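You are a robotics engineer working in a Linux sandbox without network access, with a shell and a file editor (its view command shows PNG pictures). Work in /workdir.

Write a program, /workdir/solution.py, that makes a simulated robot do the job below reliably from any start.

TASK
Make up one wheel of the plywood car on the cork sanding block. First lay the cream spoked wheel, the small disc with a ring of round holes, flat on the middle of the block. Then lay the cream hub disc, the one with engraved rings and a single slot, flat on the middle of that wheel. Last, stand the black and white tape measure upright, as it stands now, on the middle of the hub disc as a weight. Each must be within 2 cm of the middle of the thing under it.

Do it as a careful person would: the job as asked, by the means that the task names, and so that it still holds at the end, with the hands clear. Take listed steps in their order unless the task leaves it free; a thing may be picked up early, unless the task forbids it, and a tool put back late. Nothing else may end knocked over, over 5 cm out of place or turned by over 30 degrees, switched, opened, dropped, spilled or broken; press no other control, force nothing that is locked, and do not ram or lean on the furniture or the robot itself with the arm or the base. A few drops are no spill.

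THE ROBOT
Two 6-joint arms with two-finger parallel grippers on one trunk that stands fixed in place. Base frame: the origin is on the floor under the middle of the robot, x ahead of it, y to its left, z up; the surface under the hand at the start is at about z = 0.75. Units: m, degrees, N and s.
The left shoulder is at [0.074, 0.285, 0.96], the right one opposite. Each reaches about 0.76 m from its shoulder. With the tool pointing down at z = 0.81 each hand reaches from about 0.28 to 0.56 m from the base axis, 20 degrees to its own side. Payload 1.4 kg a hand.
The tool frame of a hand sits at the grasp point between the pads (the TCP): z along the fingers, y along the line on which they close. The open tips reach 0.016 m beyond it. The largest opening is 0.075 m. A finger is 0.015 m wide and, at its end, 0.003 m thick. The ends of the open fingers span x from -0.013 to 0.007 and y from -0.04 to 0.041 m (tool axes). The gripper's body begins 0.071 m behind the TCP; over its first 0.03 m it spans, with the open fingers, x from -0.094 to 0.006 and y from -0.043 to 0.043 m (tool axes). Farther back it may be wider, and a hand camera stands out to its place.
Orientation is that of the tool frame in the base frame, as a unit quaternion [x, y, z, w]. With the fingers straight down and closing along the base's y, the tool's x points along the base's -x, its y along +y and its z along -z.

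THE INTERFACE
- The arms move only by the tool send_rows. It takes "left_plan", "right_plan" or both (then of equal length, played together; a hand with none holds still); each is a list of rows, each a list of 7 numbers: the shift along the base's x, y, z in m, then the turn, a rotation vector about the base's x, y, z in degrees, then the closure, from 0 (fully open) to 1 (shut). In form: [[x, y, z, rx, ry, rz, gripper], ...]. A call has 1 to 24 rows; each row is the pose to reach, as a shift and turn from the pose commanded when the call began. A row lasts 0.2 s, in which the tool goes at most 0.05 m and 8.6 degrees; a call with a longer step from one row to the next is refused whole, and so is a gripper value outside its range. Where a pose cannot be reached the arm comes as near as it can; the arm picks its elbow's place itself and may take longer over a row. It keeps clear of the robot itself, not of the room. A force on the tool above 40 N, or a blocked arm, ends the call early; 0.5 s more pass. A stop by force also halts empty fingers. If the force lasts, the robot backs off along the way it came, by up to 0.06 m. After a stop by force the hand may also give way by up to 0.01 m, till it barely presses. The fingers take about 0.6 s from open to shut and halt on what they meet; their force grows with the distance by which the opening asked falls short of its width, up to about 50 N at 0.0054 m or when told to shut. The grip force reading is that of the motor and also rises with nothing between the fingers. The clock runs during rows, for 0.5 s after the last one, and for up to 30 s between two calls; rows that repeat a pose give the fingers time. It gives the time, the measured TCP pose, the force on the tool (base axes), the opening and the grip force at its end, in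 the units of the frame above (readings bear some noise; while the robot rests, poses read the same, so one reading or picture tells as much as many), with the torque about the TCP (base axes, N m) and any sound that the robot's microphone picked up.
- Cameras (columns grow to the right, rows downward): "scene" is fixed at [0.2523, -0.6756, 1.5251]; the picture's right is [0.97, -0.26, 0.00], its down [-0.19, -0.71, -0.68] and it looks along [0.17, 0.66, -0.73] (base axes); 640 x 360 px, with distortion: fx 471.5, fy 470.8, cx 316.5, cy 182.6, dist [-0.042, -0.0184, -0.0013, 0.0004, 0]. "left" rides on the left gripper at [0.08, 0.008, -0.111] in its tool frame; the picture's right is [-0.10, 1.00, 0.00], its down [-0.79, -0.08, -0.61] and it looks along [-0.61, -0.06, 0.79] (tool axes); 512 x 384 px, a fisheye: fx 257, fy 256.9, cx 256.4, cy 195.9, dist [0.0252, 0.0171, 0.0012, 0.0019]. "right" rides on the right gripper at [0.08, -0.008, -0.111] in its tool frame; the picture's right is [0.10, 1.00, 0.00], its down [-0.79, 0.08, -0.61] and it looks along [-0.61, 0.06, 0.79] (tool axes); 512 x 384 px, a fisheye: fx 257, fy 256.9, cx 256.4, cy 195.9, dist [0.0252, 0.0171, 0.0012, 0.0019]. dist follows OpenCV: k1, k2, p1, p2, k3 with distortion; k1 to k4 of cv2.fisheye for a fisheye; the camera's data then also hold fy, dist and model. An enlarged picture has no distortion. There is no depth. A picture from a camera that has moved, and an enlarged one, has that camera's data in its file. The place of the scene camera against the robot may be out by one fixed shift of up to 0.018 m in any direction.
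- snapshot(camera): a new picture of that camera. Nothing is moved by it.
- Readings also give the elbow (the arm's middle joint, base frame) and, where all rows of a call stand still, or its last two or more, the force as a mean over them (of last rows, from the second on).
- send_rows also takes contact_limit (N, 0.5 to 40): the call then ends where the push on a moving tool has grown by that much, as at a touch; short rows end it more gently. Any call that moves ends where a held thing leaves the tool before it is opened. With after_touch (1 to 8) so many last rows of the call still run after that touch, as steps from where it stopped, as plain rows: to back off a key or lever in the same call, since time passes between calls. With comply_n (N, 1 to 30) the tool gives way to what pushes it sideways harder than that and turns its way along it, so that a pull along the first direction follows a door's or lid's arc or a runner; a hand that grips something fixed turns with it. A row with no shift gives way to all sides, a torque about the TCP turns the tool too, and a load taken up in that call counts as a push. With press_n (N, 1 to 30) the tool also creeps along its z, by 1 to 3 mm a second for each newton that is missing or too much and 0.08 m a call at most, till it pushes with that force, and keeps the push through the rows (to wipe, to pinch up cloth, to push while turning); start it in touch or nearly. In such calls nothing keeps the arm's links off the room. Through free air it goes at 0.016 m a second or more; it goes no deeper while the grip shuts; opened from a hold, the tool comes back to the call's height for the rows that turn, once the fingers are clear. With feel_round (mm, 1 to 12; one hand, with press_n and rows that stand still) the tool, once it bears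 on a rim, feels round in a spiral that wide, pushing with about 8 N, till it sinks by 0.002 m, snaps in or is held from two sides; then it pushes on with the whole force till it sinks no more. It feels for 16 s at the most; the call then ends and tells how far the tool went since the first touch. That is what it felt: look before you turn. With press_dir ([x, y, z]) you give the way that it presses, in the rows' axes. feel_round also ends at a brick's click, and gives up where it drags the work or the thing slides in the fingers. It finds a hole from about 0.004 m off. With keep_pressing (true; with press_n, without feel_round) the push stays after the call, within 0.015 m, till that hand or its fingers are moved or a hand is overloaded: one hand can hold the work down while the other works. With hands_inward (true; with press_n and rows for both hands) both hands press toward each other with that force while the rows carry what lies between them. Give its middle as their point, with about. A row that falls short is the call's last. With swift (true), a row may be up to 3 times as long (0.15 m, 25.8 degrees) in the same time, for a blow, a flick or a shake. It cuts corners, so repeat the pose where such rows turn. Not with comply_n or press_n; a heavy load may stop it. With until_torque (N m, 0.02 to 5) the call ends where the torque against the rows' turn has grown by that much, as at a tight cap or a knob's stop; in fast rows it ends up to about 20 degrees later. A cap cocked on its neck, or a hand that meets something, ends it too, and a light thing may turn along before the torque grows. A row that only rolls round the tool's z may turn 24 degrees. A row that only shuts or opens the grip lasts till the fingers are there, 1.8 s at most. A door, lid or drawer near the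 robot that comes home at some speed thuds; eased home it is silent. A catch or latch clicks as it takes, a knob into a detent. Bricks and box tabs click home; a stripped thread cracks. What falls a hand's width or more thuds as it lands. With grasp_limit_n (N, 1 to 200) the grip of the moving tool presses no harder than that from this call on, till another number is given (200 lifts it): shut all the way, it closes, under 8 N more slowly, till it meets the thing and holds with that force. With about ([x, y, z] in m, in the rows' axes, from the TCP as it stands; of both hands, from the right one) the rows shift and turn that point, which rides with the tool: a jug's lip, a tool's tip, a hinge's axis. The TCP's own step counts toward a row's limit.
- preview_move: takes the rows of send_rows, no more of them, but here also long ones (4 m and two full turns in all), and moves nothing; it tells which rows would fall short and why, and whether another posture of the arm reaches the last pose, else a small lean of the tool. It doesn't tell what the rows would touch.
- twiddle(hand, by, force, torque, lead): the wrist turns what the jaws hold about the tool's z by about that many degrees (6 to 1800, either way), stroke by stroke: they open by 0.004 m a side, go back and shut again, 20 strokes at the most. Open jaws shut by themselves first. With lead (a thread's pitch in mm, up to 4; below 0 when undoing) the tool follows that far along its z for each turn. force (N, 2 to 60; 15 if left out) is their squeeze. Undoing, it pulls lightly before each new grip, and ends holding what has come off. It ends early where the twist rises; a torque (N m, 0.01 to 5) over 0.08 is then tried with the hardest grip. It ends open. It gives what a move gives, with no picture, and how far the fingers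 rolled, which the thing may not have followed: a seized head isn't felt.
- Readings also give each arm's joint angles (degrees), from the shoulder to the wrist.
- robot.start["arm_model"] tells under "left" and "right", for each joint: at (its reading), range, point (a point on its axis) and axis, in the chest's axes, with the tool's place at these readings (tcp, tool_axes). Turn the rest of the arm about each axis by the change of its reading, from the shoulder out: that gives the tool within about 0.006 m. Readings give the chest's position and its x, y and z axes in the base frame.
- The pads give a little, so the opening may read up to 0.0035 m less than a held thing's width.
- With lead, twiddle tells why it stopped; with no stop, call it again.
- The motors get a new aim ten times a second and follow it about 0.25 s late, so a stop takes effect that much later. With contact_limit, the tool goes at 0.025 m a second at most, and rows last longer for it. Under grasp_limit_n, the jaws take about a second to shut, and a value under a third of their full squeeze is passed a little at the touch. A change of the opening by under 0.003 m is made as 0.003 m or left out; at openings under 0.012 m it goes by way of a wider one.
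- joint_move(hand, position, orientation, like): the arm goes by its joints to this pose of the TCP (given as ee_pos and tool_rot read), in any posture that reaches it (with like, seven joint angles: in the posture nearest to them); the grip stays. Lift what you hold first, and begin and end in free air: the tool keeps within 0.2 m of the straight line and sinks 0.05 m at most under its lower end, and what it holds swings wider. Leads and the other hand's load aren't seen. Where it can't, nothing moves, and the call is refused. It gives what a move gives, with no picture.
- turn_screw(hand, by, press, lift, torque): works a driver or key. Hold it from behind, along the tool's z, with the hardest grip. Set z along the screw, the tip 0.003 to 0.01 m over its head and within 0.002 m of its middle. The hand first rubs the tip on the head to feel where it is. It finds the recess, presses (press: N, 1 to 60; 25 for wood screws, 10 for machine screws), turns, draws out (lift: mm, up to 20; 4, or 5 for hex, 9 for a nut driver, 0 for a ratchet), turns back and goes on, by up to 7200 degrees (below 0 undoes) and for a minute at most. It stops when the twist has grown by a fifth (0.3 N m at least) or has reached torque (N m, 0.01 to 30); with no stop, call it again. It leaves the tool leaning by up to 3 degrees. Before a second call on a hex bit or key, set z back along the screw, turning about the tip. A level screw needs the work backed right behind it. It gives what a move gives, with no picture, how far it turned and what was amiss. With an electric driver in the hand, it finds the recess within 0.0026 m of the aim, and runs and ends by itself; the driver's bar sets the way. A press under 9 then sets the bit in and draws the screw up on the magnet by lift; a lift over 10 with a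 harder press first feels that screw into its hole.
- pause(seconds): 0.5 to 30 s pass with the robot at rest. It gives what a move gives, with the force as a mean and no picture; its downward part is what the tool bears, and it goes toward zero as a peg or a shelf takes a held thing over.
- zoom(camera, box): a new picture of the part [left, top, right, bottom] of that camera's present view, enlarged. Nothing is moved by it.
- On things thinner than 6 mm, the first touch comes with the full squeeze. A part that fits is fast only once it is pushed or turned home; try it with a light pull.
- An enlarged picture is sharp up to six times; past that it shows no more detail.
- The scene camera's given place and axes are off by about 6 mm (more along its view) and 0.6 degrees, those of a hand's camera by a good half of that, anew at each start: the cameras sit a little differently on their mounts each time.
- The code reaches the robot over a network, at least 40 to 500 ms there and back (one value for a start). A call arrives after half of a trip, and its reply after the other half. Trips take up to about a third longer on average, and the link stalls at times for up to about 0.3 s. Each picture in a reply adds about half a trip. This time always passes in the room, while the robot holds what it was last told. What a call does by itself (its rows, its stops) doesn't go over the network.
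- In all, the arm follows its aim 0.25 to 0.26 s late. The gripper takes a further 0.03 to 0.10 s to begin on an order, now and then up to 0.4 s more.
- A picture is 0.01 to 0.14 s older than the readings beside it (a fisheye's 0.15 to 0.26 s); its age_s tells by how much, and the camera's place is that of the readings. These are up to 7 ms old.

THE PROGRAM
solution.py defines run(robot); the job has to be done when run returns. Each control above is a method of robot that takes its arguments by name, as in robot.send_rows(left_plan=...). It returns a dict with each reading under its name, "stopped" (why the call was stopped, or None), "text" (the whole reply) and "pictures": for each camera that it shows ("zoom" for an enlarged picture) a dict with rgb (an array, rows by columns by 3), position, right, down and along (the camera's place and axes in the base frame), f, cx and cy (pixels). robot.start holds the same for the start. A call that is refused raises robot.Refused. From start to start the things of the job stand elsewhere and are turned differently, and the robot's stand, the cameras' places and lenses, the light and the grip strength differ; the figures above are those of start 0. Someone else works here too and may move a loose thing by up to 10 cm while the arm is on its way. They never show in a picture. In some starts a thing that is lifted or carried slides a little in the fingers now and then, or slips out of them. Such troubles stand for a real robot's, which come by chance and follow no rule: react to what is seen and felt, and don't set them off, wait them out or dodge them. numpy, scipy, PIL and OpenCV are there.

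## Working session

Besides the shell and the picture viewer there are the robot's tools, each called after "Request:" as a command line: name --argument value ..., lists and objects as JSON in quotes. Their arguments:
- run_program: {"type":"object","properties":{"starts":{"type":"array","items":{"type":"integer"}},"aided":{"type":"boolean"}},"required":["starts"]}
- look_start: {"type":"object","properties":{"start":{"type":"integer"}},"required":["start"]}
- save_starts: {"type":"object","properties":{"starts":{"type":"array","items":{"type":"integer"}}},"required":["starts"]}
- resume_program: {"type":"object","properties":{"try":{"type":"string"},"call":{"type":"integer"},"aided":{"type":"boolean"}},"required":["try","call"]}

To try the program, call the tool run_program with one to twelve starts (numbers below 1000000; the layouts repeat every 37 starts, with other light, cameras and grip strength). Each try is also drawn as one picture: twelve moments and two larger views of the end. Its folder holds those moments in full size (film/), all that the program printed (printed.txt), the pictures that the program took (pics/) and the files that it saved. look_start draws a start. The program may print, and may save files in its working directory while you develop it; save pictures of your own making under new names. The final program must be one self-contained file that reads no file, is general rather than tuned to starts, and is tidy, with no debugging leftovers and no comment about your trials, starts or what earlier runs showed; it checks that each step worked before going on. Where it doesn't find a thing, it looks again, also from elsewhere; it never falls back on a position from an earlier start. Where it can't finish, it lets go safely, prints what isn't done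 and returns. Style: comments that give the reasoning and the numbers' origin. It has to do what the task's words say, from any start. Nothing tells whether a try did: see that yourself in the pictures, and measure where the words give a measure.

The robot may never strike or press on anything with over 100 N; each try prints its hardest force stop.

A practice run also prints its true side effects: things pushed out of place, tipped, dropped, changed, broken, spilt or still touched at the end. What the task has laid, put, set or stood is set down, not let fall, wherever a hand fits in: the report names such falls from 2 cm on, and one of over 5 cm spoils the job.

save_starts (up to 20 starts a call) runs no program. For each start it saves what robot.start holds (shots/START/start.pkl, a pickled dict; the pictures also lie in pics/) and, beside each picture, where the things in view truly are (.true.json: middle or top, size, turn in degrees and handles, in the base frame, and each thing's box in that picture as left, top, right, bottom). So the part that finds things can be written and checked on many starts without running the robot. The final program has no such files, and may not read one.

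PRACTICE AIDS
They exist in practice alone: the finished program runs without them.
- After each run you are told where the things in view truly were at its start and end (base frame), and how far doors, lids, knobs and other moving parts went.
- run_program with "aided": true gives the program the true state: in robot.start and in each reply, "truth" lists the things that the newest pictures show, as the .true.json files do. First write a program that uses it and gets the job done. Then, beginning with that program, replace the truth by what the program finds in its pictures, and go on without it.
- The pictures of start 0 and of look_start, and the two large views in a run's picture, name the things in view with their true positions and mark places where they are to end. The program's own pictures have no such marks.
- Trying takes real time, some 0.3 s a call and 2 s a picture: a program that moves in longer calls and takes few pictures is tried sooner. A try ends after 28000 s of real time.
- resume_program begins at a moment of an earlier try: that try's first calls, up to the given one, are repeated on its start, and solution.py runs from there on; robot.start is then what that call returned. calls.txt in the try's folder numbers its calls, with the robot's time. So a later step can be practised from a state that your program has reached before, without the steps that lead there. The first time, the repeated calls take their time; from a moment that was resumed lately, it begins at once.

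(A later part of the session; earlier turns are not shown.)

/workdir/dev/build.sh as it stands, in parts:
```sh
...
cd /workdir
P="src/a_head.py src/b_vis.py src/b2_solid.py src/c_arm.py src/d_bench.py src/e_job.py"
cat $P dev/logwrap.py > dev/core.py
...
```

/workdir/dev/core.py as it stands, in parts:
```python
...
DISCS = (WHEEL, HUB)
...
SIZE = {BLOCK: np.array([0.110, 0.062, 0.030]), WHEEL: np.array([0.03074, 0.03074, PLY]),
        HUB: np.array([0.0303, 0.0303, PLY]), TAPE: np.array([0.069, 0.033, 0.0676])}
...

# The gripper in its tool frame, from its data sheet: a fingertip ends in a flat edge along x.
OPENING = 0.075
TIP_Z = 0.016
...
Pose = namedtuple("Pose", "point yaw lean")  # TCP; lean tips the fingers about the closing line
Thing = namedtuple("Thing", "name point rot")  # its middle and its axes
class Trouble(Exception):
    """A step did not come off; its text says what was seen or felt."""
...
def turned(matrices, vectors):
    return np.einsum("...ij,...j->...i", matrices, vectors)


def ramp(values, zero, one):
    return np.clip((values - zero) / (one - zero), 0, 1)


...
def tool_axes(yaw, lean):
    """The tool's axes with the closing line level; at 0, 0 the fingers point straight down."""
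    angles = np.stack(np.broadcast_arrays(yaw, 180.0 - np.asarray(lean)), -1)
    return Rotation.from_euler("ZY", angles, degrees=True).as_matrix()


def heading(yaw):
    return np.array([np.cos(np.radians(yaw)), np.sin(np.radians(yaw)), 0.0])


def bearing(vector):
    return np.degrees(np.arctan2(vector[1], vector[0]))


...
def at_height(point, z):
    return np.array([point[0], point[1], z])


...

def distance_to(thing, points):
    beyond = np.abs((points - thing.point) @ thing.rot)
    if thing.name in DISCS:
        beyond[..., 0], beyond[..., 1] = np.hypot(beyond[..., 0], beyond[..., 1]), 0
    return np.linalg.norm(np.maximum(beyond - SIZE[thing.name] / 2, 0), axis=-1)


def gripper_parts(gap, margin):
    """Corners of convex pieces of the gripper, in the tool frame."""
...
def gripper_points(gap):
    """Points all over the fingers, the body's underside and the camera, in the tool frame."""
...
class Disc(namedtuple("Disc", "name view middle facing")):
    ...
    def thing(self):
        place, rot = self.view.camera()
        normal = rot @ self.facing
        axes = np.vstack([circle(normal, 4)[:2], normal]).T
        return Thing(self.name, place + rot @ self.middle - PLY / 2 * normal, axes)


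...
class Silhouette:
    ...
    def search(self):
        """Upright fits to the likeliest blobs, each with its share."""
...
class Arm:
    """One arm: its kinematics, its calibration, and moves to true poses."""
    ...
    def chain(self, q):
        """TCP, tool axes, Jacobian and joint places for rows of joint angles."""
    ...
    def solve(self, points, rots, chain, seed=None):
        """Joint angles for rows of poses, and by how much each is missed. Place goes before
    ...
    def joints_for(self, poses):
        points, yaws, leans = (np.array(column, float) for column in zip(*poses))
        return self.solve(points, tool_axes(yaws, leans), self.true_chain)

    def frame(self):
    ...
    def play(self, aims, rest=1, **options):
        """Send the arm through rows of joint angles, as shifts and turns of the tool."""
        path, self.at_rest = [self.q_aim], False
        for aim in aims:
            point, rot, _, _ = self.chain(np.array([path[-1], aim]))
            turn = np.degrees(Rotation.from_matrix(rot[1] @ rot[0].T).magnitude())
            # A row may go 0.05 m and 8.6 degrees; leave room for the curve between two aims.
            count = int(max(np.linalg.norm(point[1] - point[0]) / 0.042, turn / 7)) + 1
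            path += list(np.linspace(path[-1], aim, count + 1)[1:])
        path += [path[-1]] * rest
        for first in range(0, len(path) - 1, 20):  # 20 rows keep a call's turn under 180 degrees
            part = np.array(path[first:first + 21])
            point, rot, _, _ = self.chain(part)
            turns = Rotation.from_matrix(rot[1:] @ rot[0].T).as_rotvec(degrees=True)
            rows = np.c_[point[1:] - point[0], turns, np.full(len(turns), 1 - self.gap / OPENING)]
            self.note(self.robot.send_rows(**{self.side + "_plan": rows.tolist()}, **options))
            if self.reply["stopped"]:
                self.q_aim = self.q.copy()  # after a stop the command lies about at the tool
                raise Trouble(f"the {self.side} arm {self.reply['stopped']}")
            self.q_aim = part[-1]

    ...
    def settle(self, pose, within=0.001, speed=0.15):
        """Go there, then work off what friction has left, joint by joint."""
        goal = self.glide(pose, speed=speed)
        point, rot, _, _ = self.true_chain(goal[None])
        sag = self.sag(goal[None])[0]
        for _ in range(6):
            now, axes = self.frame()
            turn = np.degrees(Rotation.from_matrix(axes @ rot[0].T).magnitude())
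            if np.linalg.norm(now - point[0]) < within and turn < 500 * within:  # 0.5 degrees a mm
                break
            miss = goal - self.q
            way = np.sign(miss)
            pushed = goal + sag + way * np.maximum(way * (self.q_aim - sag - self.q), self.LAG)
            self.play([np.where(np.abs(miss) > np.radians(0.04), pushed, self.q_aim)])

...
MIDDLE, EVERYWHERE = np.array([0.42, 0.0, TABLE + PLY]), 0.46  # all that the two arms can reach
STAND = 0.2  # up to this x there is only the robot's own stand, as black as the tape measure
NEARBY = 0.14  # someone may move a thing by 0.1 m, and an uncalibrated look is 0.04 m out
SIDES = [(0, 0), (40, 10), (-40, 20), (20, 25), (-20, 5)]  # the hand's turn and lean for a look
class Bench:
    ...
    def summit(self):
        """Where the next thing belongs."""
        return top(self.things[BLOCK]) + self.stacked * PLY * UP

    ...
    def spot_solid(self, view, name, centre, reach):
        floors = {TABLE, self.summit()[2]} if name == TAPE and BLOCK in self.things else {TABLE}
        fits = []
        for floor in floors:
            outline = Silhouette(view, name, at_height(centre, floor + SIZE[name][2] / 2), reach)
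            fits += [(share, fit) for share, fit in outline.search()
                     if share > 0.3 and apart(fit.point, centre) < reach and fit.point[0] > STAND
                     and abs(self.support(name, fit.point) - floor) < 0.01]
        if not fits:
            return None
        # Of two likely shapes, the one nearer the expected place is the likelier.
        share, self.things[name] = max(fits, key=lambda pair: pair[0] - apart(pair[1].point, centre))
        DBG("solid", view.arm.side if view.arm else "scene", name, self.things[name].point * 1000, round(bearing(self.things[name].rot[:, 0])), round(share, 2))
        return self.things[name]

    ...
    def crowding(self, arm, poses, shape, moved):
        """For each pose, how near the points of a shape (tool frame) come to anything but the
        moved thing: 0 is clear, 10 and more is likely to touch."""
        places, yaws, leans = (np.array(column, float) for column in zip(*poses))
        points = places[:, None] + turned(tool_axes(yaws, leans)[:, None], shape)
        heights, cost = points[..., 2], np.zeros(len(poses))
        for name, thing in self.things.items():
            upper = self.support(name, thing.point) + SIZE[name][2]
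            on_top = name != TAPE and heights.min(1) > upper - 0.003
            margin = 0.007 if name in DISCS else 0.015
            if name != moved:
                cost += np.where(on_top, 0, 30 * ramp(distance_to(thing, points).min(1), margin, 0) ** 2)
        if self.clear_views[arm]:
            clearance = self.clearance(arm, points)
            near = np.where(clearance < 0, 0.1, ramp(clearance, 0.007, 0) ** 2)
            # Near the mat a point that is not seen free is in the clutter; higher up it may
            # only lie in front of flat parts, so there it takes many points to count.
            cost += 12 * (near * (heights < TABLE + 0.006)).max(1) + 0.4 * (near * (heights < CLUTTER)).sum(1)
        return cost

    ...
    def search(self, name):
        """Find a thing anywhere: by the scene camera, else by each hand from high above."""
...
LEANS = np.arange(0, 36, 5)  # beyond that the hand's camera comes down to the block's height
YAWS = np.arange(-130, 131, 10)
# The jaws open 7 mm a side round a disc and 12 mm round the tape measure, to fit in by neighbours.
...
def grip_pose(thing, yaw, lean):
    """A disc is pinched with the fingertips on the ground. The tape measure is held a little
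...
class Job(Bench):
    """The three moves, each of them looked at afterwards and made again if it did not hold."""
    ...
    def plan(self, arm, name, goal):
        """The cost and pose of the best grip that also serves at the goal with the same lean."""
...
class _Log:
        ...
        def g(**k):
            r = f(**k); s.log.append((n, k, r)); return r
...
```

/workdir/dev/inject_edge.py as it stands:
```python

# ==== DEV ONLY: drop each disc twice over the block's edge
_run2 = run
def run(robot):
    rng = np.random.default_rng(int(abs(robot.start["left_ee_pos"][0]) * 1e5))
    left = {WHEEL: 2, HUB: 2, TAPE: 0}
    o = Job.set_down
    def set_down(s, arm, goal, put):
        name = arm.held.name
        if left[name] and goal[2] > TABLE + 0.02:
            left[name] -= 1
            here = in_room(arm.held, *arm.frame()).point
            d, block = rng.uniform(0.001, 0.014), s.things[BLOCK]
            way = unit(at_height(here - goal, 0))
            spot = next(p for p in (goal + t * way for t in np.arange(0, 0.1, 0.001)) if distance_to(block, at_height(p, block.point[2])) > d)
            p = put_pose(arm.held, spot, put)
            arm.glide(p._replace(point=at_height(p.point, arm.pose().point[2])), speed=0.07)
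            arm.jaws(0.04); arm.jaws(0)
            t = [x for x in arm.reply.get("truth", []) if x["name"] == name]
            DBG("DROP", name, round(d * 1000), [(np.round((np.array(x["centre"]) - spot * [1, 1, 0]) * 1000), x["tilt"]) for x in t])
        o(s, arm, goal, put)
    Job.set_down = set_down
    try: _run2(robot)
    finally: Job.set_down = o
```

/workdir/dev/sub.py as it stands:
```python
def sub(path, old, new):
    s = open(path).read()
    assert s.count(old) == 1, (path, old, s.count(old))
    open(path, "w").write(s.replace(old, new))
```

```bash
cd /workdir && cp -r src src_v4 && PYTHONPATH=dev python - <<'EOF'
from sub import sub
sub('src/c_arm.py','''        points, yaws, leans = (np.array(column, float) for column in zip(*poses))
        return self.solve(points, tool_axes(yaws, leans), self.true_chain)
''','''        """Joint angles for true poses, and by how much each is missed or lies too near the stand."""
        points, yaws, leans = (np.array(column, float) for column in zip(*poses))
        q, miss = self.solve(points, tool_axes(yaws, leans), self.true_chain)
        point, rot, _, _ = self.chain(q)
        hand = point[:, None] + turned(rot[:, None], gripper_points(OPENING))
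        front = np.where(hand[..., 2] < STAND_TOP, STAND, CHEST)
        return q, np.maximum(miss, (front - hand[..., 0]).max(1))
''')
sub('src/c_arm.py','''            if self.reply["stopped"]:
                self.q_aim = self.q.copy()  # after a stop the command lies about at the tool
                raise Trouble(f"the {self.side} arm {self.reply['stopped']}")
''','''            short = any("out of reach" in key for key in self.reply)
            if self.reply["stopped"] or short:
                self.q_aim = self.q.copy()  # the command now lies about at the tool
                raise Trouble(f"the {self.side} arm {self.reply['stopped'] or 'has fallen short'}")
''')
sub('src/c_arm.py','''            pushed = goal + sag + way * np.maximum(way * (self.q_aim - sag - self.q), self.LAG)
''','''            # Friction takes up 2 degrees at most; more would only press on what holds the hand up.
            pushed = goal + sag + way * np.clip(way * (self.q_aim - sag - self.q), self.LAG, np.radians(2.5))
''')
sub('src/d_bench.py','''STAND = 0.2  # up to this x there is only the robot's own stand, as black as the tape measure
''','')
sub('src/d_bench.py','''            fits += [(share, fit) for share, fit in outline.search()
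''','''            # The robot's own stand is as black as the tape measure.
            fits += [(share, fit) for share, fit in outline.search()
''')
sub('src/a_head.py','''
# The gripper in its tool frame''','''# The robot keeps its hands off itself: ahead of x = STAND low down, and of x = CHEST higher up.
STAND, STAND_TOP, CHEST = 0.195, 0.86, 0.115

# The gripper in its tool frame''')
EOF
bash dev/build.sh && cat > tmp/body4.py <<'EOF'
import pickle, sys, time, numpy as np, importlib.util
spec=importlib.util.spec_from_file_location('s','/workdir/dev/core.py'); s=importlib.util.module_from_spec(spec); spec.loader.exec_module(s)
np.set_printoptions(precision=3, suppress=True, linewidth=200)
out=pickle.load(open('runs/025_start0/probe.pkl','rb'))
class R: start=pickle.load(open('runs/024_start236/log.pkl','rb'))[0][2]
for side in ('left','right'):
    a=s.Arm(R,side)
    O=[o for o in out if o[0]==side]; bad=np.array(["robot's body" in o[3]['text'] for o in O])
    t=time.time(); q,m=a.joints_for([s.Pose(*o[1]) for o in O]); print(time.time()-t)
    print(side,'missed',(bad&(m<s.REACHED)).sum(),'false',(~bad&(m>=s.REACHED)).sum(),'bad',bad.sum())
    for P in (s.Pose(np.array([0.27, 0.42 * a.outward, s.TABLE + 0.2]), 20 * a.outward, 0),*[s.Pose(np.array([0.27, o * a.outward, s.SAFE]), 0, 0) for o in (.1,.2,.3,.4)]): print(a.joints_for([P])[1])
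    # the nearest x that some grip reaches
    for y in (-0.1,0,0.1,0.2,0.3):
        row=[]
        for x in np.arange(0.2,0.34,0.02):
            th=s.Thing(s.HUB,np.array([x,y*a.outward,0.7515]),np.eye(3))
            row.append((a.joints_for([s.grip_pose(th,yaw,lean) for yaw in s.YAWS for lean in s.LEANS])[1]<s.REACHED).sum())
        print(y,np.array(row))
EOF
python tmp/body4.py; python - <<'EOF'
import json,glob,numpy as np
P={}
for f in glob.glob('/workdir/shots/*/pics/*scene*.true.json'):
    d=json.load(open(f)); 
    for t in (d if isinstance(d,list) else d.get('things',d)):
        if t['name'] in("sanding block", "spoked wheel", "hub disc", "tape measure"): P.setdefault(t['name'],[]).append(t.get('centre') or t.get('middle'))
for k,v in P.items(): v=np.array(v); print(k,len(v),v.min(0),v.max(0))
EOF
```

```text
1428 solution.py
0.07384157180786133
left missed 0 false 47 bad 69
[0.]
[0.]
[0.]
[0.]
[0.]
-0.1 [  0   3   7  23  60  99 131 150]
0 [  0   3   7  24  64 105 137 160]
0.1 [  0   3   7  26  72 115 147 169]
0.2 [  0   3   7  30  83 124 155 178]
0.3 [  0   3   7  35  89 130 159 180]
0.03840374946594238
right missed 0 false 51 bad 66
[0.]
[0.]
[0.]
[0.]
[0.]
-0.1 [  0   3   7  23  60  99 131 150]
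0 [  0   3   7  24  64 105 137 160]
0.1 [  0   3   7  26  72 115 147 169]
0.2 [  0   3   7  30  83 124 155 178]
0.3 [  0   3   7  35  89 130 159 180]
spoked wheel 40 [ 0.37  -0.341  0.751] [0.575 0.039 0.751]
sanding block 40 [ 0.36  -0.167  0.765] [0.434 0.095 0.765]
hub disc 40 [ 0.402 -0.197  0.751] [0.564 0.123 0.751]
tape measure 40 [ 0.361 -0.001  0.783] [0.554 0.282 0.783]
```

```bash
cd /workdir && cat dev/core.py dev/inject_edge.py > solution.py
```

```text
(no output)
```

Request:
run_program --starts '[236,240,242,243]' --aided true

```text
start 236: the program ran to its end; ended at 689 s after 496 calls; force stops 0; side effects: none; picture: runs/026_start236/film.png
truly, at the start (base frame, m): spoked wheel middle [0.499, -0.056, 0.751], turned -7.0 degrees; sanding block middle [0.38, -0.095, 0.765], turned 155.0 degrees; hub disc middle [0.473, 0.012, 0.751], turned -150.0 degrees; tape measure middle [0.487, 0.282, 0.783], turned 0.0 degrees; side panel middle [0.585, 0.14, 0.807], turned 18.0 degrees; axle bar middle [0.58, -0.2, 0.751], turned -90.0 degrees; windscreen frame middle [0.585, 0.169, 0.789], turned 108.0 degrees; side panel middle [0.58, 0.156, 0.757], turned 18.0 degrees; dashboard middle [0.566, 0.091, 0.751], turned -109.0 degrees; floor plate middle [0.597, -0.049, 0.754], turned -123.0 degrees; wing mirror middle [0.566, 0.239, 0.751], turned 40.0 degrees; seat side middle [0.592, -0.026, 0.751], turned -68.0 degrees; bulkhead middle [0.608, 0.148, 0.78], turned 108.0 degrees; console rib middle [0.59, 0.09, 0.751], turned -99.0 degrees; rear bumper middle [0.579, -0.3, 0.751], turned -90.0 degrees; wing mirror middle [0.605, 0.01, 0.751], turned -116.0 degrees
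truly, at the end (base frame, m): spoked wheel middle [0.383, -0.107, 0.781], turned 32.0 degrees; sanding block middle [0.38, -0.11, 0.765], turned 157.0 degrees; hub disc middle [0.382, -0.107, 0.784], turned 3.0 degrees; tape measure middle [0.383, -0.107, 0.819], turned 0.0 degrees; display base middle [0.505, -0.555, 0.756], turned -90.0 degrees; instruction sheet middle [0.525, 0.565, 0.75], its own corners [[0.415, 0.631, 0.75], [0.425, 0.484, 0.751], [0.635, 0.499, 0.75], [0.625, 0.646, 0.75]], 100% lying open; spent plywood sheet middle [0.57, 0.375, 0.751], turned 7.0 degrees; rear bumper middle [0.579, -0.3, 0.751], turned -90.0 degrees; wing mirror middle [0.566, 0.239, 0.751], turned 40.0 degrees; front bumper middle [0.61, -0.36, 0.751], turned -90.0 degrees; axle bar middle [0.58, -0.2, 0.751], turned -90.0 degrees; windscreen frame middle [0.585, 0.169, 0.789], turned 108.0 degrees; side panel middle [0.585, 0.14, 0.807], turned 18.0 degrees; belly plate middle [0.622, 0.223, 0.751], turned -78.0 degrees; side panel middle [0.58, 0.156, 0.757], turned 18.0 degrees; boot lid middle [0.629, 0.229, 0.757], turned -74.0 degrees
Trouble: the spoked wheel has slipped out of the fingers
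Trouble: the spoked wheel has slipped out of the fingers
Trouble: the hub disc has slipped out of the fingers
Trouble: the jaws shut to 9 mm on the hub disc
Trouble: the jaws shut to 8 mm on the hub disc
Trouble: the jaws shut to 0 mm on the hub disc
Trouble: the hub disc has slipped out of the fingers

start 240: the program ran to its end; ended at 397 s after 319 calls; force stops 0; side effects: none; picture: runs/026_start240/film.png
truly, at the start (base frame, m): spoked wheel middle [0.5, -0.234, 0.751], turned 60.0 degrees; sanding block middle [0.386, -0.084, 0.765], turned -50.0 degrees; hub disc middle [0.546, -0.169, 0.751], turned -51.0 degrees; tape measure middle [0.374, 0.018, 0.783], turned 0.0 degrees; axle bar middle [0.58, -0.25, 0.751], turned -90.0 degrees; rear bumper middle [0.579, -0.35, 0.751], turned -90.0 degrees; side panel middle [0.585, 0.09, 0.807], turned 18.0 degrees; dashboard middle [0.566, 0.041, 0.751], turned -109.0 degrees; windscreen frame middle [0.585, 0.119, 0.789], turned 108.0 degrees; side panel middle [0.58, 0.106, 0.757], turned 18.0 degrees; steering wheel middle [0.588, 0.105, 0.771], turned 108.0 degrees; nose panel middle [0.631, -0.25, 0.751], turned -90.0 degrees; floor plate middle [0.597, -0.099, 0.754], turned -123.0 degrees; console rib middle [0.59, 0.04, 0.751], turned -99.0 degrees; seat side middle [0.592, -0.076, 0.751], turned -68.0 degrees; front bumper middle [0.61, -0.41, 0.751], turned -90.0 degrees
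truly, at the end (base frame, m): spoked wheel middle [0.383, -0.085, 0.781], turned -120.0 degrees; sanding block middle [0.386, -0.084, 0.765], turned -50.0 degrees; hub disc middle [0.381, -0.085, 0.784], turned 85.0 degrees; tape measure middle [0.383, -0.084, 0.819], turned 0.0 degrees; display base middle [0.505, -0.605, 0.756], turned -90.0 degrees; spent plywood sheet middle [0.57, 0.325, 0.751], turned 7.0 degrees; rear bumper middle [0.579, -0.35, 0.751], turned -90.0 degrees; front bumper middle [0.61, -0.41, 0.751], turned -90.0 degrees; axle bar middle [0.58, -0.25, 0.751], turned -90.0 degrees; wing mirror middle [0.566, 0.189, 0.751], turned 40.0 degrees; nose panel middle [0.631, -0.25, 0.751], turned -90.0 degrees
Trouble: the spoked wheel has slipped out of the fingers
Trouble: the spoked wheel has slipped out of the fingers
Trouble: the hub disc has slipped out of the fingers
Trouble: the hub disc has slipped out of the fingers

start 242: the program ran to its end; ended at 710 s after 487 calls; force stops 0; side effects: none; picture: runs/026_start242/film.png
truly, at the start (base frame, m): spoked wheel middle [0.401, -0.189, 0.751], turned 63.0 degrees; sanding block middle [0.401, -0.091, 0.765], turned -128.0 degrees; hub disc middle [0.526, -0.189, 0.751], turned 119.0 degrees; tape measure middle [0.447, 0.057, 0.783], turned 0.0 degrees; side panel middle [0.585, 0.04, 0.807], turned 18.0 degrees; dashboard middle [0.566, -0.009, 0.751], turned -109.0 degrees; windscreen frame middle [0.585, 0.068, 0.789], turned 108.0 degrees; side panel middle [0.58, 0.056, 0.757], turned 18.0 degrees; steering wheel middle [0.588, 0.054, 0.771], turned 108.0 degrees; console rib middle [0.59, -0.01, 0.751], turned -99.0 degrees; steering column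 middle [0.598, 0.056, 0.771], turned 18.0 degrees; bulkhead middle [0.608, 0.048, 0.78], turned 108.0 degrees; seat side middle [0.592, -0.126, 0.751], turned -68.0 degrees; wing mirror middle [0.605, -0.09, 0.751], turned -116.0 degrees; belly plate middle [0.622, 0.123, 0.751], turned -78.0 degrees; axle bar middle [0.624, -0.052, 0.751], turned -102.0 degrees
truly, at the end (base frame, m): spoked wheel middle [0.399, -0.113, 0.781], turned -5.0 degrees; sanding block middle [0.398, -0.123, 0.765], turned -129.0 degrees; hub disc middle [0.398, -0.112, 0.784], turned 168.0 degrees; tape measure middle [0.397, -0.109, 0.819], turned 0.0 degrees; instruction sheet middle [0.525, 0.465, 0.75], its own corners [[0.415, 0.531, 0.75], [0.426, 0.384, 0.751], [0.635, 0.398, 0.75], [0.625, 0.546, 0.75]], 100% lying open; rear bumper middle [0.579, -0.4, 0.751], turned -90.0 degrees; display base middle [0.505, -0.655, 0.756], turned -90.0 degrees; axle bar middle [0.58, -0.3, 0.751], turned -90.0 degrees; spent plywood sheet middle [0.57, 0.275, 0.751], turned 7.0 degrees; front bumper middle [0.609, -0.46, 0.751], turned -90.0 degrees; nose panel middle [0.631, -0.3, 0.751], turned -90.0 degrees
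Trouble: the spoked wheel has slipped out of the fingers
Trouble: the spoked wheel has slipped out of the fingers
Trouble: the jaws shut to 0 mm on the spoked wheel
Trouble: the hub disc has slipped out of the fingers
Trouble: the hub disc has slipped out of the fingers
Trouble: the jaws shut to 0 mm on the hub disc
Trouble: the jaws shut to 0 mm on the hub disc

start 243: the program ran to its end; ended at 447 s after 355 calls; force stops 0; side effects: none; picture: runs/026_start243/film.png
truly, at the start (base frame, m): spoked wheel middle [0.524, -0.027, 0.751], turned 150.0 degrees; sanding block middle [0.424, -0.014, 0.765], turned 77.0 degrees; hub disc middle [0.519, 0.077, 0.751], turned -95.0 degrees; tape measure middle [0.377, 0.28, 0.783], turned 0.0 degrees; side panel middle [0.585, 0.14, 0.807], turned 18.0 degrees; windscreen frame middle [0.585, 0.168, 0.789], turned 108.0 degrees; wing mirror middle [0.566, 0.239, 0.751], turned 40.0 degrees; side panel middle [0.58, 0.156, 0.757], turned 18.0 degrees; steering wheel middle [0.588, 0.154, 0.771], turned 108.0 degrees; steering column middle [0.598, 0.156, 0.771], turned 18.0 degrees; dashboard middle [0.566, 0.091, 0.751], turned -109.0 degrees; bulkhead middle [0.608, 0.148, 0.78], turned 108.0 degrees; console rib middle [0.59, 0.09, 0.751], turned -99.0 degrees; belly plate middle [0.622, 0.223, 0.751], turned -78.0 degrees; spent plywood sheet middle [0.57, 0.375, 0.751], turned 7.0 degrees; bonnet middle [0.628, 0.218, 0.76], turned -89.0 degrees
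truly, at the end (base frame, m): spoked wheel middle [0.433, -0.016, 0.781], turned -54.0 degrees; sanding block middle [0.424, -0.014, 0.765], turned 77.0 degrees; hub disc middle [0.431, -0.017, 0.784], turned 49.0 degrees; tape measure middle [0.432, -0.017, 0.819], turned 0.0 degrees; display base middle [0.505, -0.555, 0.756], turned -90.0 degrees; instruction sheet middle [0.525, 0.565, 0.75], its own corners [[0.415, 0.631, 0.75], [0.426, 0.484, 0.751], [0.635, 0.498, 0.75], [0.625, 0.646, 0.75]], 100% lying open; spent plywood sheet middle [0.57, 0.375, 0.751], turned 7.0 degrees; rear bumper middle [0.579, -0.3, 0.751], turned -90.0 degrees; front bumper middle [0.609, -0.36, 0.751], turned -90.0 degrees; wing mirror middle [0.566, 0.239, 0.751], turned 40.0 degrees; axle bar middle [0.58, -0.2, 0.751], turned -90.0 degrees; windscreen frame middle [0.585, 0.168, 0.789], turned 108.0 degrees; side panel middle [0.585, 0.14, 0.807], turned 18.0 degrees; side panel middle [0.58, 0.156, 0.757], turned 18.0 degrees
Trouble: the spoked wheel has slipped out of the fingers
Trouble: the spoked wheel has slipped out of the fingers
Trouble: the hub disc has slipped out of the fingers
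Trouble: the hub disc has slipped out of the fingers
Trouble: the left arm stopped in row 5 (left hand): the held thing left the tool; the commanded pose is now the measured one
```

```bash
cd /workdir && grep -E "DROP|Trouble|grip|touch|width|blind|STEP|sanding" runs/026_start242/out.txt | cut -c1-170 | sed -n 8,120p
```

```text
[41] STEP spoked wheel arm costs [5.9 0.9] t 60.5
[44] solid right sanding block [398.8 -88.  765. ] 52 0.91
[52] solid right sanding block [402.1 -89.1 765. ] 51 0.9
[53]  grip right 0.4 [ 401.9 -187.9  766.4] -20 0
[57] solid right sanding block [396.9 -91.3 765. ] 52 0.82
[69]   touch miss along, across, up [ 0.6 -0.3 -0.7] tool [ 1.6  0.3 13.9] roll 0.17 F [-0.8, -0.5, 6.2]
[70]   width 0.0299
[75] solid right sanding block [397.8 -88.1 765. ] 52 0.86
[78] DROP spoked wheel 7 []
Trouble: the spoked wheel has slipped out of the fingers
[80] STEP spoked wheel arm costs [31.  25.6] t 116.1
[83] solid right sanding block [398.9 -87.9 765. ] 52 0.9
[91] solid right sanding block [400.6 -89.1 765. ] 52 0.88
[92]  grip right 3.4 [ 360.1 -171.6  766.3] -90 0
[97] solid right sanding block [398.1 -84.5 765. ] 53 0.92
[106]   touch miss along, across, up [ 1.4 -0.6 -0.2] tool [ 2.4  0.6 14.3] roll 0.06 F [-3.6, -2.4, 9.2]
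[107]   width 0.0301
[112] solid right sanding block [396.4 -88.2 765. ] 52 0.85
[115] DROP spoked wheel 8 [(array([ -5., -13., 751.]), 0)]
Trouble: the spoked wheel has slipped out of the fingers
[117] STEP spoked wheel arm costs [32.9 38. ] t 172.3
[122] solid left sanding block [398.5 -88.8 765. ] 52 0.8
[130] solid left sanding block [400.1 -90.5 765. ] 51 0.83
[131]  grip left 32.7 [ 358.7 -154.4  767.9] -40 20
[135] solid left sanding block [399.  -92.8 765. ] 53 0.83
[148]   touch miss along, across, up [11.2 -1.2 28.6] tool [25.1  1.4 37.3] roll -0.18 F [-5.0, 7.0, 10.0]
[159]   touch miss along, across, up [ 9.9 -4.2 29. ] tool [25.3  4.5 37.2] roll -0.38 F [-2.2, 2.4, 11.0]
[170]   touch miss along, across, up [ 3.9  0.4 29. ] tool [20.1  0.1 39.7] roll -0.44 F [-5.1, 4.7, 10.1]
[171]   width 0.0
Trouble: the jaws shut to 0 mm on the spoked wheel
[173] STEP spoked wheel arm costs [36.7 27.7] t 254.2
[178] solid right sanding block [401.1 -95.3 765. ] 49 0.85
[186] solid right sanding block [401.9 -97.1 765. ] 50 0.85
[187]  grip right 25.5 [ 356.7 -158.6  767.2] 50 35
[200]   touch miss along, across, up [ 0.1 -1.1  0.9] tool [ 5.1  1.1 16. ] roll 0.09 F [-7.5, -3.9, 14.3]
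[201]   width 0.0299
[206] solid right sanding block [400.5 -93.9 765. ] 49 0.82
[215] solid right sanding block [403.2 -94.4 765. ] 50 0.81
[220] STEP hub disc arm costs [inf 7.9] t 315.6
[223] solid right sanding block [404.6 -97.3 765. ] 50 0.85
[224]  grip right 1.6 [ 527.3 -188.4  766.6] -80 0
[237]   touch miss along, across, up [ 1.7 -0.7 -0.6] tool [ 2.7  0.7 13.9] roll -0.02 F [-4.7, -0.1, 3.5]
[238]   width 0.0294
[243] solid right sanding block [400.7 -93.6 765. ] 51 0.77
[247] DROP hub disc 12 [(array([-24., -32., 751.]), 180)]
Trouble: the hub disc has slipped out of the fingers
[249] STEP hub disc arm costs [33.4 25.4] t 365.7
[252] solid right sanding block [401.9 -94.2 765. ] 50 0.81
[257] solid right sanding block [403.7 -94.2 765. ] 51 0.8
[258]  grip right 0.6 [ 347.4 -187.   766.5] -30 0
[262] solid right sanding block [399.9 -95.6 765. ] 49 0.77
[271]   touch miss along, across, up [-0.3 -1.2 -0.5] tool [ 0.7  1.2 14. ] roll -0.01 F [-2.6, -1.3, 7.1]
[272]   width 0.0292
[277] solid right sanding block [400.2 -93.7 765. ] 51 0.75
[281] DROP hub disc 11 [(array([ -3.,  -5., 751.]), 0)]
Trouble: the hub disc has slipped out of the fingers
[283] STEP hub disc arm costs [32.9 38.1] t 416.1
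[288] solid left sanding block [402.  -95.4 765. ] 50 0.72
[294] solid left sanding block [403.7 -95.9 765. ] 50 0.74
[296]  grip left 32.7 [ 363.5 -156.1  768.3] -40 20
[300] solid left sanding block [402.3 -96.4 765. ] 53 0.7
[313]   touch miss along, across, up [12.1 -1.1 28.6] tool [26.2  1.2 36.9] roll -0.08 F [-0.5, 0.0, 10.2]
[324]   touch miss along, across, up [ 9.8 -1.7 29. ] tool [25.3  1.8 37.3] roll -0.09 F [-2.9, 4.6, 9.1]
[335]   touch miss along, across, up [ 6.  -0.6 28.9] tool [22.2  0.8 38.5] roll -0.15 F [-1.9, 3.6, 9.6]
[336]   width 0.0
Trouble: the jaws shut to 0 mm on the hub disc
[338] STEP hub disc arm costs [36.7 37. ] t 498.5
[341] solid left sanding block [ 401.4 -110.9  765. ] 52 0.72
[346] solid left sanding block [ 401.1 -113.4  765. ] 49 0.69
[348]  grip left 33.4 [ 353.2 -167.9  768.8] -40 25
[352] solid left sanding block [ 400.3 -113.7  765. ] 54 0.67
[364]   touch miss along, across, up [15.9 -1.6 28.9] tool [32.  2. 33.] roll -0.31 F [-3.1, 3.4, 9.7]
[375]   touch miss along, across, up [10.1 -0.7 28.9] tool [27.8  1.  34.9] roll -0.16 F [-0.5, 0.6, 9.3]
[386]   touch miss along, across, up [ 1.1  0.6 29.4] tool [20.3 -0.2 39.9] roll -0.36 F [-2.3, 3.9, 10.9]
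[387]   width 0.0
Trouble: the jaws shut to 0 mm on the hub disc
[389] STEP hub disc arm costs [41.4 37.5] t 572.5
[394] solid right sanding block [ 391.2 -126.   765. ] 51 0.76
[399] solid right sanding block [ 391.8 -127.5  765. ] -130 0.72
[400]  grip right 19.9 [ 340.7 -186.4  767.1] 50 35
[404] solid right sanding block [ 389.  -134.3  765. ] 49 0.68
[411]   touch miss along, across, up [-1.   0.4  0.8] tool [ 4.1 -0.5 16.5] roll 0.27 F [-8.4, -3.5, 18.1]
[412]   width 0.0294
[417] solid right sanding block [ 394.2 -120.5  765. ] 50 0.7
[428] solid right sanding block [ 396.7 -122.5  765. ] 51 0.79
[433] STEP tape measure arm costs [ 9.4 35.1] t 632.4
[438] solid left sanding block [ 396.2 -121.   765. ] 52 0.71
[446] solid left sanding block [ 399.3 -115.3  765. ] 50 0.68
[446]  grip left 4.4 [446.1  59.5 791.8] -1.6556306718597682 25
[450] solid left sanding block [ 390.8 -116.7  765. ] 50 0.72
[456]   width 0.0317
[461] solid left sanding block [ 395.2 -118.8  765. ] 51 0.67
[480] solid left sanding block [ 398.  -122.5  765. ] 51 0.36
The spoked wheel is in its place on the sanding block.
```

```bash
cd /workdir && grep -E "DROP|Trouble|grip|touch|width|blind|STEP" runs/026_start236/out.txt | cut -c1-170 | sed -n 14,120p
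```

```text
[132]  grip right 0.1 [384.5  10.4 767.5] 70 0
[148]   touch miss along, across, up [ 1.8 -0.  -1.1] tool [ 2.8  0.1 13.4] roll -0.16 F [1.9, 0.3, 4.0]
[149]   width 0.0301
[167] STEP hub disc arm costs [2.  5.3] t 228.8
[178]  grip left 2.4 [474.   11.9 766.4] -100 10
[192]   touch miss along, across, up [-0.8 -0.6 -0.4] tool [ 1.5  0.6 14.9] roll 0.2 F [-3.6, 2.5, 3.5]
[193]   width 0.0293
[202] DROP hub disc 12 [(array([ -2.,   8., 751.]), 0)]
Trouble: the hub disc has slipped out of the fingers
[204] STEP hub disc arm costs [35.7 30. ] t 285.9
[215]  grip right 30.0 [312.5 -68.8 767.6] 40 0
[231]   touch miss along, across, up [ 0.  -0.2 28.1] tool [ 1.1  0.6 42.6] roll -0.88 F [-3.5, -1.6, 20.7]
[242]   touch miss along, across, up [ 0.1 -0.7 28.3] tool [ 1.2  1.  42.8] roll -0.65 F [-4.2, -2.4, 21.9]
[253]   touch miss along, across, up [-1.4 -2.3 28. ] tool [-0.7  3.4 42.4] roll -1.65 F [-4.3, -1.3, 23.6]
[254]   width 0.0086
Trouble: the jaws shut to 9 mm on the hub disc
[256] STEP hub disc arm costs [35.3 34. ] t 362.9
[265]  grip right 30.0 [311.8 -68.1 766.9] 40 0
[281]   touch miss along, across, up [ 0.3 -0.7 28.1] tool [ 1.4  1.4 42.6] roll -1.26 F [-5.1, -2.5, 20.5]
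[292]   touch miss along, across, up [ 0.1 -0.9 27.8] tool [ 1.   1.3 42.3] roll -0.8 F [-3.8, -1.4, 22.3]
[303]   touch miss along, across, up [ 0.1 -1.5 27.4] tool [ 1.2  2.8 41.8] roll -2.18 F [-3.0, -2.5, 23.5]
[304]   width 0.0084
Trouble: the jaws shut to 8 mm on the hub disc
[306] STEP hub disc arm costs [35.3 38. ] t 430.2
[317]  grip left 31.3 [310.3 -74.4 768.5] -50 10
[333]   touch miss along, across, up [ 0.6 -0.6 27.4] tool [ 8.   0.5 41.9] roll 0.32 F [-5.3, 4.9, 14.0]
[344]   touch miss along, across, up [ 7.4  1.9 26.8] tool [15.5 -2.2 39.8] roll 0.73 F [-3.4, 3.7, 14.3]
[355]   touch miss along, across, up [ 7.7  1.8 26.4] tool [16.5 -2.3 39.1] roll 0.97 F [-1.6, 2.5, 15.7]
[356]   width 0.0
Trouble: the jaws shut to 0 mm on the hub disc
[358] STEP hub disc arm costs [39.3 38. ] t 504.3
[369]  grip right 11.5 [307.6 -67.3 767.1] 130 0
[382]   touch miss along, across, up [-0.7 -0.3 -1.2] tool [ 0.3  0.3 13.3] roll 0.33 F [-1.6, -1.1, 6.7]
[383]   width 0.0295
[392] DROP hub disc 10 [(array([ -6.,  -4., 751.]), 180)]
Trouble: the hub disc has slipped out of the fingers
[394] STEP hub disc arm costs [39.  38.4] t 560.2
[403]  grip right 17.5 [ 296.4 -114.2  767.2] 10 5
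[413]   touch miss along, across, up [ 0.2  0.5 -1.3] tool [ 1.7 -0.5 13.5] roll -0.05 F [-0.8, -0.8, 6.4]
[414]   width 0.0295
[437] STEP tape measure arm costs [14.1  inf] t 610.1
[449]  grip left 36.3 [479.2 283.6 803.8] 2.8214317892828404 25
[459]   width 0.0319
```

```bash
cd /workdir && PYTHONPATH=dev python - <<'EOF'
from sub import sub
sub('src/a_head.py','''def distance_to(thing, points):
    beyond = np.abs((points - thing.point) @ thing.rot)
    if thing.name in DISCS:
        beyond[..., 0], beyond[..., 1] = np.hypot(beyond[..., 0], beyond[..., 1]), 0
    return np.linalg.norm(np.maximum(beyond - SIZE[thing.name] / 2, 0), axis=-1)
''','''def distance_to(thing, points):
    """From its surface; below 0 inside."""
    local = np.abs((points - thing.point) @ thing.rot)
    if thing.name in DISCS:
        local[..., 0], local[..., 1] = np.hypot(local[..., 0], local[..., 1]), 0
    beyond = local - SIZE[thing.name] / 2
    return np.linalg.norm(np.maximum(beyond, 0), axis=-1) + np.minimum(beyond.max(-1), 0)
''')
sub('src/d_bench.py','''                cost += np.where(on_top, 0, 30 * ramp(distance_to(thing, points).min(1), margin, 0) ** 2)
''','''                near = np.maximum(1 - distance_to(thing, points).min(1) / margin, 0)
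                cost += np.where(on_top, 0, 30 * near ** 2)
''')
sub('src/d_bench.py','''moved thing: 0 is clear, 10 and more is likely to touch."""''','''moved thing: 0 is clear, 10 may touch, and 30 or more does."""''')
sub('src/e_job.py','YAWS = np.arange(-130, 131, 10)','YAWS = np.arange(-160, 161, 10)')
sub('src/c_arm.py','''            miss = goal - self.q
            way = np.sign(miss)
''','''            if now[2] - point[0, 2] > 0.015:  # friction alone leaves it 6 mm high at most
                raise Trouble(f"the {self.side} hand has come down on something")
            miss = goal - self.q
            way = np.sign(miss)
''')
EOF
bash dev/build.sh && cat > tmp/near.py <<'EOF'
import pickle, sys, time, numpy as np, importlib.util
spec=importlib.util.spec_from_file_location('s','/workdir/dev/core.py'); s=importlib.util.module_from_spec(spec); spec.loader.exec_module(s)
np.set_printoptions(precision=1, suppress=True, linewidth=200)
class R:
    start=pickle.load(open('runs/024_start236/log.pkl','rb'))[0][2]; Refused=KeyError
j=s.Job(R)
rng=np.random.default_rng(1)
res=[]
for k in range(60):
    yaw=rng.uniform(-90,90); c=np.array([rng.uniform(.36,.43),rng.uniform(-.16,.1),.765])
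    B=s.Thing(s.BLOCK,c,s.Rotation.from_euler('z',yaw,degrees=True).as_matrix()); j.things={s.BLOCK:B}
    way=s.heading(rng.uniform(0,360)); gap=rng.uniform(0,0.006)
    p=next(p for p in (c+t*way for t in np.arange(0,.1,.0005)) if s.distance_to(B,p)>0.0152+gap)
    j.things[s.HUB]=s.Thing(s.HUB,s.at_height(p,.7515),np.eye(3))
    t=time.time(); pl=[j.plan(a,s.HUB,j.summit()) for a in j.arms]; t=time.time()-t
    i=np.argmin([x[0] for x in pl]); g=pl[i][1]
    pts=g.point+s.gripper_points(0.044)@s.tool_axes(g.yaw,g.lean).T
    print(k,'gap',round(gap*1000,1),'dir',round(s.bearing(way)),np.array([x[0] for x in pl]),g.yaw,g.lean,'clear',round(s.distance_to(B,pts).min()*1000,1),round(t,2))
EOF
python tmp/near.py
```

```text
1433 solution.py
0 gap 1.9 dir -18 [inf 5.2] -10 0 clear 17.3 0.53
1 gap 0.2 dir -162 [5.4 4.1] 30 30 clear 14.4 0.51
2 gap 1.8 dir -76 [26.9  9.8] -40 0 clear 9.5 0.51
3 gap 1.6 dir 73 [19.4  7.4] 80 0 clear 11.0 0.5
4 gap 5.8 dir -7 [9.7 6. ] -40 0 clear 15.8 0.52
5 gap 5.8 dir 58 [6.9 5.7] 50 5 clear 17.5 0.51
6 gap 3.7 dir -80 [ 6.2 10.5] -90 0 clear 12.5 0.51
7 gap 0.4 dir 165 [53.6 13.4] 160 0 clear 8.1 0.51
8 gap 5.0 dir 94 [18.6  6.6] 120 0 clear 12.9 0.51
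9 gap 4.9 dir 53 [ 7.3 15.8] 90 0 clear 15.9 0.5
10 gap 1.1 dir -71 [40.4  9.8] -60 0 clear 9.8 0.49
11 gap 2.8 dir -44 [6.3 4.9] -70 0 clear 12.0 0.48
12 gap 5.0 dir -101 [ 6.1 13.4] -130 0 clear 15.3 0.47
13 gap 5.8 dir -70 [4.9 2. ] -40 0 clear 12.8 0.48
14 gap 3.5 dir 152 [4.3 5. ] -20 30 clear 13.5 0.48
15 gap 5.3 dir -62 [5.7 5.3] 120 30 clear 14.5 0.47
16 gap 5.0 dir 76 [ 7.6 11.3] -70 35 clear 10.6 0.49
17 gap 1.9 dir 135 [4.1 4.9] -30 30 clear 14.9 0.49
18 gap 1.6 dir 2 [7.1 4.1] 20 0 clear 13.2 0.48
19 gap 4.4 dir 137 [3.5 4. ] -50 25 clear 13.9 0.48
20 gap 4.9 dir -132 [6.3 6.1] 40 35 clear 11.8 0.49
21 gap 1.5 dir -1 [19.7  5. ] 20 0 clear 16.3 0.49
22 gap 4.2 dir -85 [12.7  5.1] 70 35 clear 15.6 0.49
23 gap 2.7 dir -121 [ 8.6 23.3] -160 0 clear 11.4 0.49
24 gap 2.7 dir 131 [26.  11.3] 110 5 clear 8.9 0.49
25 gap 1.9 dir 102 [9.9 7.5] 70 0 clear 10.8 0.48
26 gap 4.7 dir -81 [5.9 7.6] -110 0 clear 15.9 0.49
27 gap 3.0 dir -112 [5.8 5.3] 70 35 clear 12.9 0.49
28 gap 3.0 dir 48 [19.7  7.1] 10 0 clear 11.1 0.49
29 gap 0.9 dir -171 [17.1  6.6] 150 0 clear 14.6 0.48
30 gap 0.7 dir -55 [14.5  5.4] -20 0 clear 16.5 0.49
31 gap 5.0 dir 83 [4.7 5.4] -80 30 clear 13.2 0.48
32 gap 3.1 dir -110 [ 6.2 18.4] -110 0 clear 13.4 0.48
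33 gap 5.9 dir 72 [ 6.5 28.4] 60 0 clear 13.6 0.49
34 gap 2.3 dir 137 [26.2  9.1] 140 0 clear 10.5 0.49
35 gap 1.7 dir -10 [11.5  6.1] 0 0 clear 12.4 0.5
36 gap 0.1 dir -34 [39.9 12.7] -50 0 clear 7.9 0.5
37 gap 3.6 dir -54 [20.9  5.7] -40 0 clear 16.0 0.5
38 gap 0.2 dir -86 [10.1  6. ] -50 0 clear 16.3 0.52
39 gap 1.3 dir 46 [8.8 6.8] 80 0 clear 11.6 0.54
40 gap 5.2 dir -142 [5.2 4. ] 40 30 clear 15.1 0.52
41 gap 1.5 dir -78 [31.8  7.9] -50 0 clear 11.2 0.51
42 gap 3.2 dir -81 [23.  8.] -80 0 clear 12.2 0.49
43 gap 3.4 dir -117 [8.2 5.8] 90 35 clear 13.8 0.49
44 gap 0.9 dir -176 [41.5 27.2] 30 35 clear 2.0 0.49
45 gap 1.0 dir 17 [18.8  5. ] 30 0 clear 15.1 0.49
46 gap 5.7 dir -15 [8.7 5.3] 40 5 clear 10.4 0.5
47 gap 0.1 dir -22 [14.6 38.9] -40 5 clear 6.8 0.49
48 gap 1.6 dir -144 [43.6 24.5] 20 35 clear 2.8 0.49
49 gap 3.9 dir -93 [60.3 13.6] 50 35 clear 6.9 0.5
50 gap 0.9 dir -113 [10.2  8.3] -80 0 clear 12.0 0.49
51 gap 2.5 dir 78 [20.9  6. ] 70 0 clear 12.6 0.49
52 gap 5.0 dir 8 [23.8  6.9] 0 10 clear 13.2 0.49
53 gap 2.0 dir -89 [ 6.1 15.1] -80 0 clear 12.5 0.5
54 gap 2.5 dir -45 [12.2  5.8] -40 0 clear 14.9 0.5
55 gap 0.7 dir 42 [11.5 25. ] 20 0 clear 8.3 0.5
56 gap 0.2 dir -138 [ 6.7 18.3] -100 0 clear 12.0 0.49
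57 gap 4.2 dir -119 [ 6.9 19.7] -120 0 clear 12.6 0.5
58 gap 3.9 dir -13 [53.2  5. ] 20 0 clear 15.8 0.5
59 gap 1.0 dir 24 [ 7.2 19.3] -10 0 clear 11.1 0.5
```

```bash
cd /workdir && cat dev/core.py dev/inject_edge.py > solution.py
```

```text
(no output)
```

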